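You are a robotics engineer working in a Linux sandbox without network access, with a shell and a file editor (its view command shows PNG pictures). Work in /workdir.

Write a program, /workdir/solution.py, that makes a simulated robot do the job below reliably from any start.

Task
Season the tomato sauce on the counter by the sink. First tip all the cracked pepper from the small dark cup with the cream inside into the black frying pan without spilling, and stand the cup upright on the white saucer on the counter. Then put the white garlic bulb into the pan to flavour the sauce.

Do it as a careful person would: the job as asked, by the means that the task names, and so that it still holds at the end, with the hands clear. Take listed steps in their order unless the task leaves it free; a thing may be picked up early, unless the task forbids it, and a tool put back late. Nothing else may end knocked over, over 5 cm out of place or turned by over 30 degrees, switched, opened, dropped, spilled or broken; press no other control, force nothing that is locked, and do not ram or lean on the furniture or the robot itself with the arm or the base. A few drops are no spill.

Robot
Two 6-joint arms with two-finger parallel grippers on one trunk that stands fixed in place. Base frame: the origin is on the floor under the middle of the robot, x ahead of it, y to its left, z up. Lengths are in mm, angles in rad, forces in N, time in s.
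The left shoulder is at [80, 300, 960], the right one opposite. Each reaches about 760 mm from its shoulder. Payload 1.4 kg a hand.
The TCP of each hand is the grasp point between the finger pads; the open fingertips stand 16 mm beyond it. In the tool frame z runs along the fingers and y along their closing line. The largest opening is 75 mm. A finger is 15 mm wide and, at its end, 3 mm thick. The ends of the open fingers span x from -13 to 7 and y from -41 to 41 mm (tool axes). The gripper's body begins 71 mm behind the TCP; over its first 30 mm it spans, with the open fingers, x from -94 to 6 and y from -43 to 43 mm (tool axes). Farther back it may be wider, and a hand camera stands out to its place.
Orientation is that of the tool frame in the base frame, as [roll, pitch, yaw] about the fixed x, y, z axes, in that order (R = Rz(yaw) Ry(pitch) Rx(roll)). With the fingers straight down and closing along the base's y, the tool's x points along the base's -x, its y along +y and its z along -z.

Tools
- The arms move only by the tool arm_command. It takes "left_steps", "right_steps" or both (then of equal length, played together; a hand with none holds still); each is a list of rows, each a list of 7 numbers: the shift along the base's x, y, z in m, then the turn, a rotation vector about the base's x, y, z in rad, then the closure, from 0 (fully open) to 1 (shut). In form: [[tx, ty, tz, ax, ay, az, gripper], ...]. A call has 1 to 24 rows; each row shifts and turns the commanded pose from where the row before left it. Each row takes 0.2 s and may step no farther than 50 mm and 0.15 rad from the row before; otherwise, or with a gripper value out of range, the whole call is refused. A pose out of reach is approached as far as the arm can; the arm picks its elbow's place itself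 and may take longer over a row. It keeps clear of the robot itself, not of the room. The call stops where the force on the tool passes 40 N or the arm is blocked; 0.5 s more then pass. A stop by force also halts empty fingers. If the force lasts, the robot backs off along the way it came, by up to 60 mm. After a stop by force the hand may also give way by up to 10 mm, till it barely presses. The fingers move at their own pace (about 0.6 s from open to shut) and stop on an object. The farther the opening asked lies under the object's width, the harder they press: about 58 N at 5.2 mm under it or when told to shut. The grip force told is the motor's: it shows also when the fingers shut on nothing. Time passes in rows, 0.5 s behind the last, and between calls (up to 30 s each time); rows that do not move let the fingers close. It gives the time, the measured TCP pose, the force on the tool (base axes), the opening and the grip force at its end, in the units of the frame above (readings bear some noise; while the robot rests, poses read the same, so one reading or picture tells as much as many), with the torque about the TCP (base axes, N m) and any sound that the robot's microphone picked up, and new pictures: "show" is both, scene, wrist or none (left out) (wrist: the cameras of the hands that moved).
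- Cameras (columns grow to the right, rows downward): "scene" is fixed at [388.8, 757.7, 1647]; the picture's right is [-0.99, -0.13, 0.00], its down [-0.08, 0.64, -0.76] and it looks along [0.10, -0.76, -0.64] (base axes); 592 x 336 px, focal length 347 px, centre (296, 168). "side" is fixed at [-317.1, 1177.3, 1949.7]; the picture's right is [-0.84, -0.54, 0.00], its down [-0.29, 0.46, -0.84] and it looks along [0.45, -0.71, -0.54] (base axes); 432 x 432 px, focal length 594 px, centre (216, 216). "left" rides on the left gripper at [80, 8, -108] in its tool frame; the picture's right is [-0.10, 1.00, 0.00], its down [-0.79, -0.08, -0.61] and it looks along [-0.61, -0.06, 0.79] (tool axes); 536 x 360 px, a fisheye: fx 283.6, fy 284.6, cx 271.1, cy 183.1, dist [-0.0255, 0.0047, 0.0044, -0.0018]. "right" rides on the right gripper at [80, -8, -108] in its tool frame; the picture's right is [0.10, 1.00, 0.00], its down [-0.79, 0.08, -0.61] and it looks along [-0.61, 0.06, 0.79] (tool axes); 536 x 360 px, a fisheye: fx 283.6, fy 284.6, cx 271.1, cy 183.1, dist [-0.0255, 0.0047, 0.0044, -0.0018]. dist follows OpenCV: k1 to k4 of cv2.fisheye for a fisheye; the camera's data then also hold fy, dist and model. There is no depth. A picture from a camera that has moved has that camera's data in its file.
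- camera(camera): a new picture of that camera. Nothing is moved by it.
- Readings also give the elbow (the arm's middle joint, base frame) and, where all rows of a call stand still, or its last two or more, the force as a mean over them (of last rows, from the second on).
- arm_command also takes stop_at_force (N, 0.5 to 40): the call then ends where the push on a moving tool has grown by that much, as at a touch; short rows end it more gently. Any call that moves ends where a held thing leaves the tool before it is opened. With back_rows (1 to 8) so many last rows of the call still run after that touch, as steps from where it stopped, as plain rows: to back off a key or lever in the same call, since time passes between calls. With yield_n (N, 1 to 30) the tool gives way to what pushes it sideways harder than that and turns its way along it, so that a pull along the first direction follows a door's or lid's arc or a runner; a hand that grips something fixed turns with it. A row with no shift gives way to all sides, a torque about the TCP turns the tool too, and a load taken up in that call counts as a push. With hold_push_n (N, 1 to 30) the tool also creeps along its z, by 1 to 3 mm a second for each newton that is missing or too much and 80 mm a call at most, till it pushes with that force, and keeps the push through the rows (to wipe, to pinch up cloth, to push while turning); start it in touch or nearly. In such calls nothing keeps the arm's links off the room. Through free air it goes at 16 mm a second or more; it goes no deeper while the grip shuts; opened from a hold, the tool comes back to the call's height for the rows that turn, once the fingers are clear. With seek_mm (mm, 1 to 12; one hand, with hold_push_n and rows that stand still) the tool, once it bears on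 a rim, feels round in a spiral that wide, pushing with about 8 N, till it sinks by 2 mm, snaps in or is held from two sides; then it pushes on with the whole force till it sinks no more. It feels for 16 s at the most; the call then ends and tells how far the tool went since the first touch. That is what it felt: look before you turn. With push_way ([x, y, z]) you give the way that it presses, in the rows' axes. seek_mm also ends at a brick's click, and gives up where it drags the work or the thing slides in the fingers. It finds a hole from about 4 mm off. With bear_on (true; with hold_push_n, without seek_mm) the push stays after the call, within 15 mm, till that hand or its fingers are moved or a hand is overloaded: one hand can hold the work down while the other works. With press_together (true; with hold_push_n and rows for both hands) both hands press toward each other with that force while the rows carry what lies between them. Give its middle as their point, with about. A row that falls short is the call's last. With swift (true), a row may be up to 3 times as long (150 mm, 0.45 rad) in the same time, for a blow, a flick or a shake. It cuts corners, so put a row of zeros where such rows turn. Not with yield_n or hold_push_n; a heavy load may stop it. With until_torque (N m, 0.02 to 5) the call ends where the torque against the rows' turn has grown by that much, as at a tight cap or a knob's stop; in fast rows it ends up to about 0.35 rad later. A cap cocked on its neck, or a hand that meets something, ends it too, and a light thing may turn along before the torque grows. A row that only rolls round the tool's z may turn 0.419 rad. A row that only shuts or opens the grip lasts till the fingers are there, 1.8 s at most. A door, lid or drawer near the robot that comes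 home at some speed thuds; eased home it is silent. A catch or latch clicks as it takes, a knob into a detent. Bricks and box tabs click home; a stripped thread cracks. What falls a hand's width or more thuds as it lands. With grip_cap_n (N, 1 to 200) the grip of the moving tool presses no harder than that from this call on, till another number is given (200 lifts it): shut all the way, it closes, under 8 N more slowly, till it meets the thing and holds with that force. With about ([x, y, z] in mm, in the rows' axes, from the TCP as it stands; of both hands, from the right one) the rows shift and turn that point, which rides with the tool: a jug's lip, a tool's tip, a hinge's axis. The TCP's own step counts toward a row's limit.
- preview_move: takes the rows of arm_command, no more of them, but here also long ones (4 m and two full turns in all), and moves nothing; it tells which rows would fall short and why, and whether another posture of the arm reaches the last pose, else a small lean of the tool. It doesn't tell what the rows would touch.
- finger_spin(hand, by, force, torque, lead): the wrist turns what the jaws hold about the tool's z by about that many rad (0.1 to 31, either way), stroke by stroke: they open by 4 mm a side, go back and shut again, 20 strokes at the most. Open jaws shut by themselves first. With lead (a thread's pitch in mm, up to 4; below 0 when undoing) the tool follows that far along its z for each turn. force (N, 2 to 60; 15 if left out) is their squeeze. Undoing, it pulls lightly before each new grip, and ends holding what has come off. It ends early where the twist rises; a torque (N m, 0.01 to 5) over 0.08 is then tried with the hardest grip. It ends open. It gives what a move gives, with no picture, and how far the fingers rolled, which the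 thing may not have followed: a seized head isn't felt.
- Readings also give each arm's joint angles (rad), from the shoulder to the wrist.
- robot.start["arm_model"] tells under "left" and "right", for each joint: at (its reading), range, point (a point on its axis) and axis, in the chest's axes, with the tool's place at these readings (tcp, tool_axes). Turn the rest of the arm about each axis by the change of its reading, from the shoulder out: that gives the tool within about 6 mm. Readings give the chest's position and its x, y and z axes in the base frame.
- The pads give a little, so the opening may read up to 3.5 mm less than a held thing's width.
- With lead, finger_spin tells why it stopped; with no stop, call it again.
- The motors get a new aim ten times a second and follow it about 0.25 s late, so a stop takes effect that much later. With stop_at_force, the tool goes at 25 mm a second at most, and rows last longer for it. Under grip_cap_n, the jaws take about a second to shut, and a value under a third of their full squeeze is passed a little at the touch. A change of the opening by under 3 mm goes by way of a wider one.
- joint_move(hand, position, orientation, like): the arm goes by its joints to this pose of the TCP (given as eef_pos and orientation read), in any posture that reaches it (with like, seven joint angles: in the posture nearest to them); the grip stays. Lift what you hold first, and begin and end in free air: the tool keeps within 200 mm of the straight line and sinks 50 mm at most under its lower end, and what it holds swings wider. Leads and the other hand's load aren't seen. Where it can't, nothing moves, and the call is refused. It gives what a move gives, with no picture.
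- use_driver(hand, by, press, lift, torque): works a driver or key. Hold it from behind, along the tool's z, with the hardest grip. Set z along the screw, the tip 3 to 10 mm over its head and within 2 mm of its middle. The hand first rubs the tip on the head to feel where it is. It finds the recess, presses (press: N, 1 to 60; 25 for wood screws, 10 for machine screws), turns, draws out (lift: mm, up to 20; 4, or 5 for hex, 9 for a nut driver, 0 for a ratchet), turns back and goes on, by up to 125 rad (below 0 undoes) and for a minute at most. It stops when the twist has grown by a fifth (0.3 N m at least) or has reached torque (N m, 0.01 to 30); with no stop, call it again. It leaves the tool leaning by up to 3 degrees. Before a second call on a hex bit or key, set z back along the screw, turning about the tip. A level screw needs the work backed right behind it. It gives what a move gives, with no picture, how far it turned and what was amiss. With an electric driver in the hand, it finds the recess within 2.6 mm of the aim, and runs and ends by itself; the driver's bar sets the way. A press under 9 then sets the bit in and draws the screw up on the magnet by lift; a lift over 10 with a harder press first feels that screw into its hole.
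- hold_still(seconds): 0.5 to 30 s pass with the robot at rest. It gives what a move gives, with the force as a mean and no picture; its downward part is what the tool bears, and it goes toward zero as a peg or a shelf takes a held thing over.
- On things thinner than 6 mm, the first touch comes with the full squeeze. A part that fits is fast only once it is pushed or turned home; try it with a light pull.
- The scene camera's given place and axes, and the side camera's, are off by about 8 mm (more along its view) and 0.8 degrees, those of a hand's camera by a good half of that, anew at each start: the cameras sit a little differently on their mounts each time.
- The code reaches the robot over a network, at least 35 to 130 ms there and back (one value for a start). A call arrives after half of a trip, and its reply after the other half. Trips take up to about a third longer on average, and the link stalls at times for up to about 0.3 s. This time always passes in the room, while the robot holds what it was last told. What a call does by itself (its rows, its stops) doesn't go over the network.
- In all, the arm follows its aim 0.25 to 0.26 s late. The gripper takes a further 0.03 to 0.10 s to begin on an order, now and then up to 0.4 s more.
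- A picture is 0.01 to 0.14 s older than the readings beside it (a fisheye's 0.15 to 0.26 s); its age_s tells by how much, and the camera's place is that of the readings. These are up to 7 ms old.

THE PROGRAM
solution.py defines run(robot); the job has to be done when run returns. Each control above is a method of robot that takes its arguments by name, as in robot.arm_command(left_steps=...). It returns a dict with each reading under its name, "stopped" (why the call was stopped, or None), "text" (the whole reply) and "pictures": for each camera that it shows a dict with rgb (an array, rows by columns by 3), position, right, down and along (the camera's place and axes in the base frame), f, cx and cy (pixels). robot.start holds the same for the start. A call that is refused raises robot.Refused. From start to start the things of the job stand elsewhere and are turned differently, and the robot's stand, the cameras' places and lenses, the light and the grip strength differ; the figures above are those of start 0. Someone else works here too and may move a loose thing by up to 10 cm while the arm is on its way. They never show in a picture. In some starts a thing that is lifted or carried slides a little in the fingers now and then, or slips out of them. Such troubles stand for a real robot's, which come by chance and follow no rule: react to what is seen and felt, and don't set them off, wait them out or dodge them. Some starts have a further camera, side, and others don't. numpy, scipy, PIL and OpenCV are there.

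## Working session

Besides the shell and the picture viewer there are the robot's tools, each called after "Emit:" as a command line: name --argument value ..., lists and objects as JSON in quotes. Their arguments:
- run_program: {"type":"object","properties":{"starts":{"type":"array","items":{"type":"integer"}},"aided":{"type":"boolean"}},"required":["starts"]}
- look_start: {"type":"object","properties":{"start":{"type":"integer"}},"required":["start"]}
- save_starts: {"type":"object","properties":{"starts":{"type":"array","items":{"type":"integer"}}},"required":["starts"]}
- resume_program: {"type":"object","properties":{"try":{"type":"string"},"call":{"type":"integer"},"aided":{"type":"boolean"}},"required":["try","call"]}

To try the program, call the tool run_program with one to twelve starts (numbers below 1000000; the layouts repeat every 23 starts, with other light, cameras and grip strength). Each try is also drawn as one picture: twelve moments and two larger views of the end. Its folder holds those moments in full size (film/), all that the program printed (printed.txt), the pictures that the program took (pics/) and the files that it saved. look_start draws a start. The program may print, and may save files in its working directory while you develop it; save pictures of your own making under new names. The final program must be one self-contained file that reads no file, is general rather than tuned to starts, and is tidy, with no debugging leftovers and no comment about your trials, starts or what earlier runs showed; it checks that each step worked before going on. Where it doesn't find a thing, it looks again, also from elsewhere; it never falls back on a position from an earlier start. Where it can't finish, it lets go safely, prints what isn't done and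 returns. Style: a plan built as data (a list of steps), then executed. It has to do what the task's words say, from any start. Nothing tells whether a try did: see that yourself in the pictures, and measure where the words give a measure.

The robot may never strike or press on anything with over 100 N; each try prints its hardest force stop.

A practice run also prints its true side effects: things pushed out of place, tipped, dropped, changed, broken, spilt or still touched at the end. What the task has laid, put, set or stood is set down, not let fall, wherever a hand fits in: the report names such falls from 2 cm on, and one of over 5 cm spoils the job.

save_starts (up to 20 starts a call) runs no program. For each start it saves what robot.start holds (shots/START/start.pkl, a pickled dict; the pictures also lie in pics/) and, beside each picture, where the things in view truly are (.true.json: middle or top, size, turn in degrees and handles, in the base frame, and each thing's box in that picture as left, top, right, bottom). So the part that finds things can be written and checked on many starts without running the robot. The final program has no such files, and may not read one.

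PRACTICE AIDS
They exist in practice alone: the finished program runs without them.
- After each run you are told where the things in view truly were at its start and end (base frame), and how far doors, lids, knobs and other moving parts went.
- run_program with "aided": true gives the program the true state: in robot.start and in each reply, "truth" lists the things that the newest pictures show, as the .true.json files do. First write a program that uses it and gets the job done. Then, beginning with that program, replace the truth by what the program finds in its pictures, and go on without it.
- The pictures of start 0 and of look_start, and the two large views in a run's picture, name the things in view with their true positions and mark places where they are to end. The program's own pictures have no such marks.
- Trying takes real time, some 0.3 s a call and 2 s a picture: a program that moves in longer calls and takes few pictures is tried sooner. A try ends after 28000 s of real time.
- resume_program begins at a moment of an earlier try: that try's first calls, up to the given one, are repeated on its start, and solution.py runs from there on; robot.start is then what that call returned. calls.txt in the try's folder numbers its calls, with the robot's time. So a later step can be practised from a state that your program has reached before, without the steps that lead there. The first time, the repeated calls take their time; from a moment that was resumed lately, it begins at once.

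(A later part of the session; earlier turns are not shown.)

View /workdir/v/c.png

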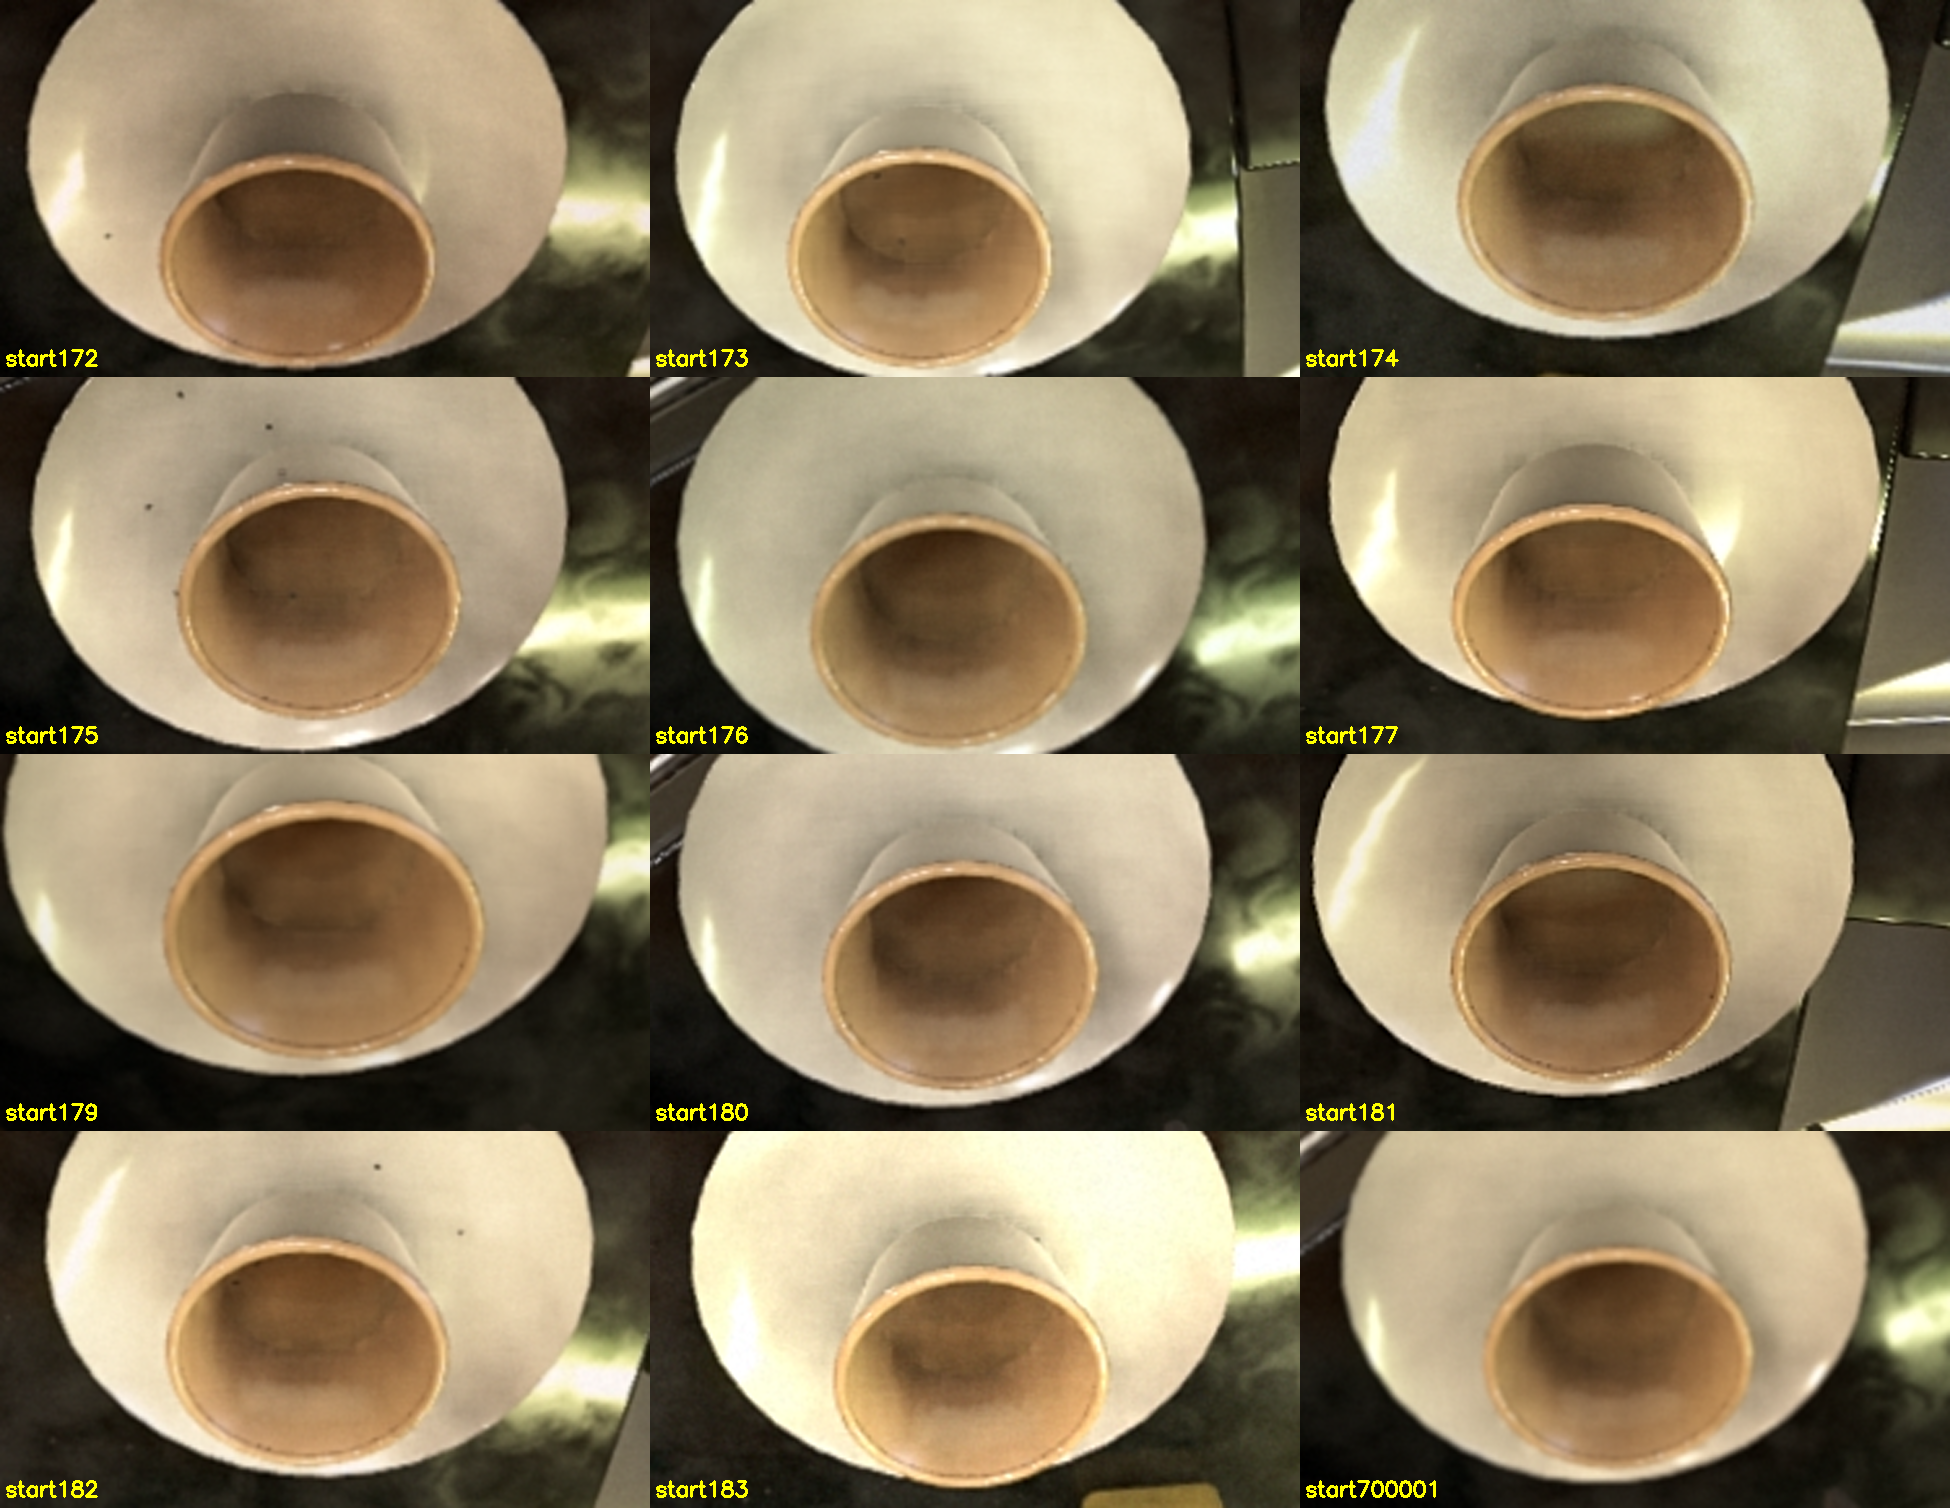

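View /workdir/v/b.png

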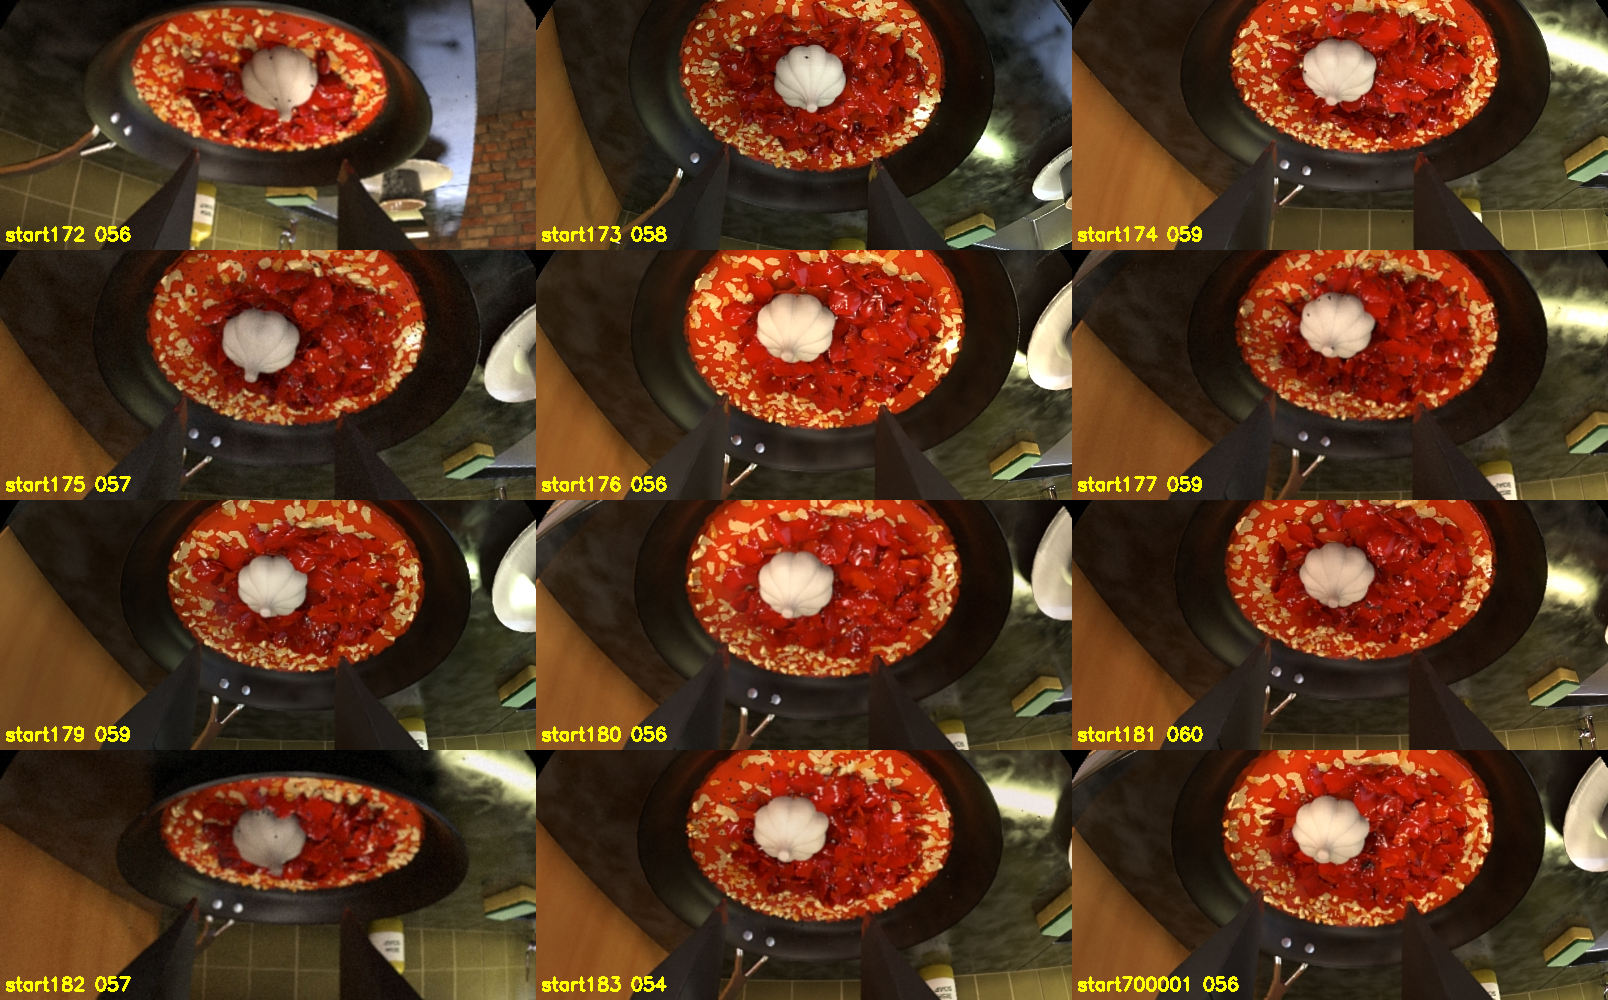

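View /workdir/runs/043_start175/film.png

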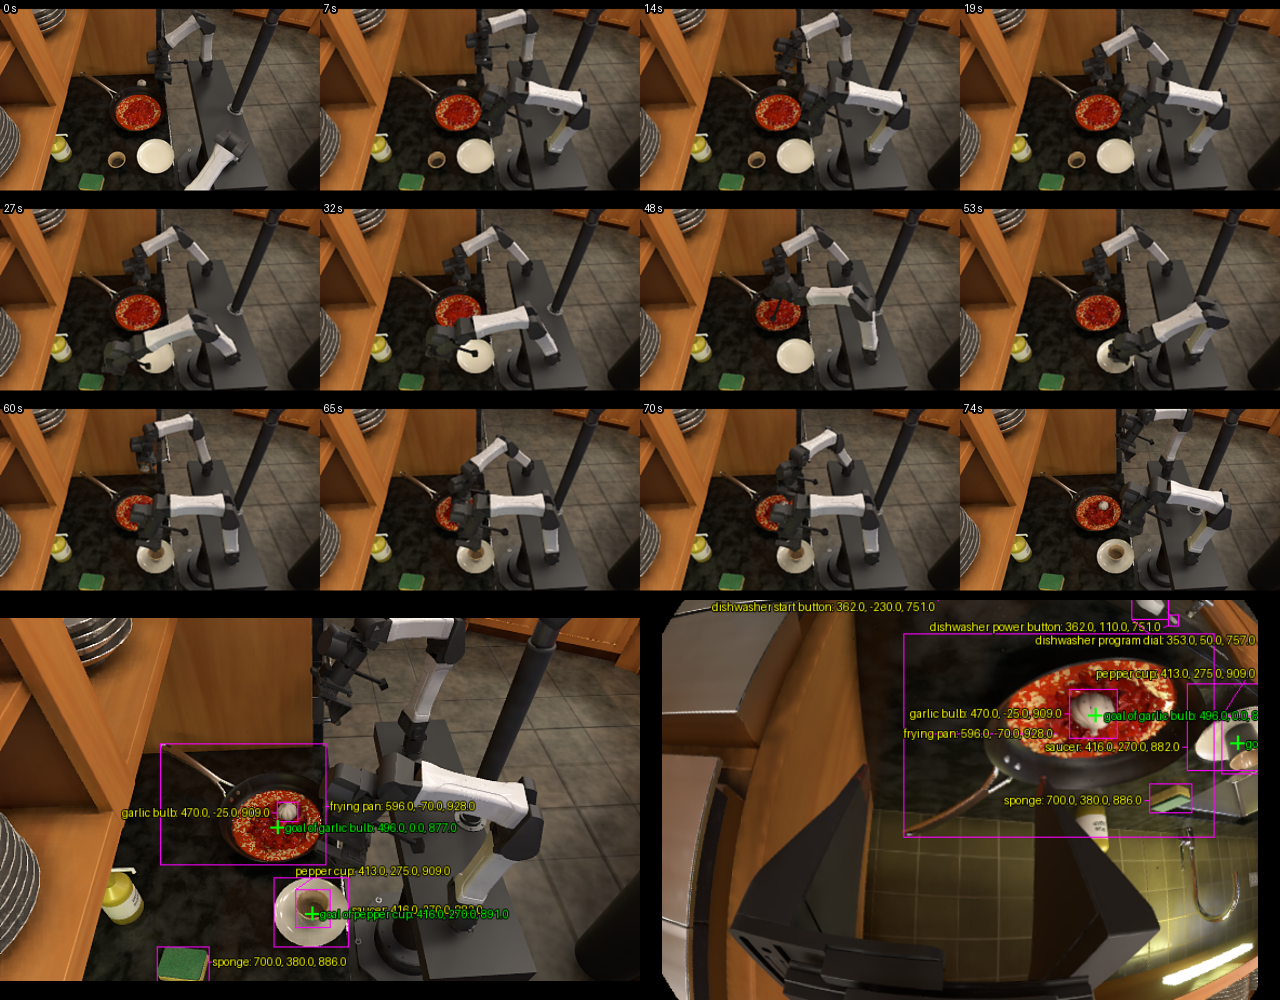

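```bash
cd /workdir && cmp solution.py runs/043_start175/solution.py && cmp solution.py runs/042_start161/solution.py && echo "file = the one tried"; grep -nE "open\(|pickle|truth|imwrite|imread|Spy|import os|json" solution.py; python -m py_compile solution.py && echo compiles
```

```text
file = the one tried
compiles
```

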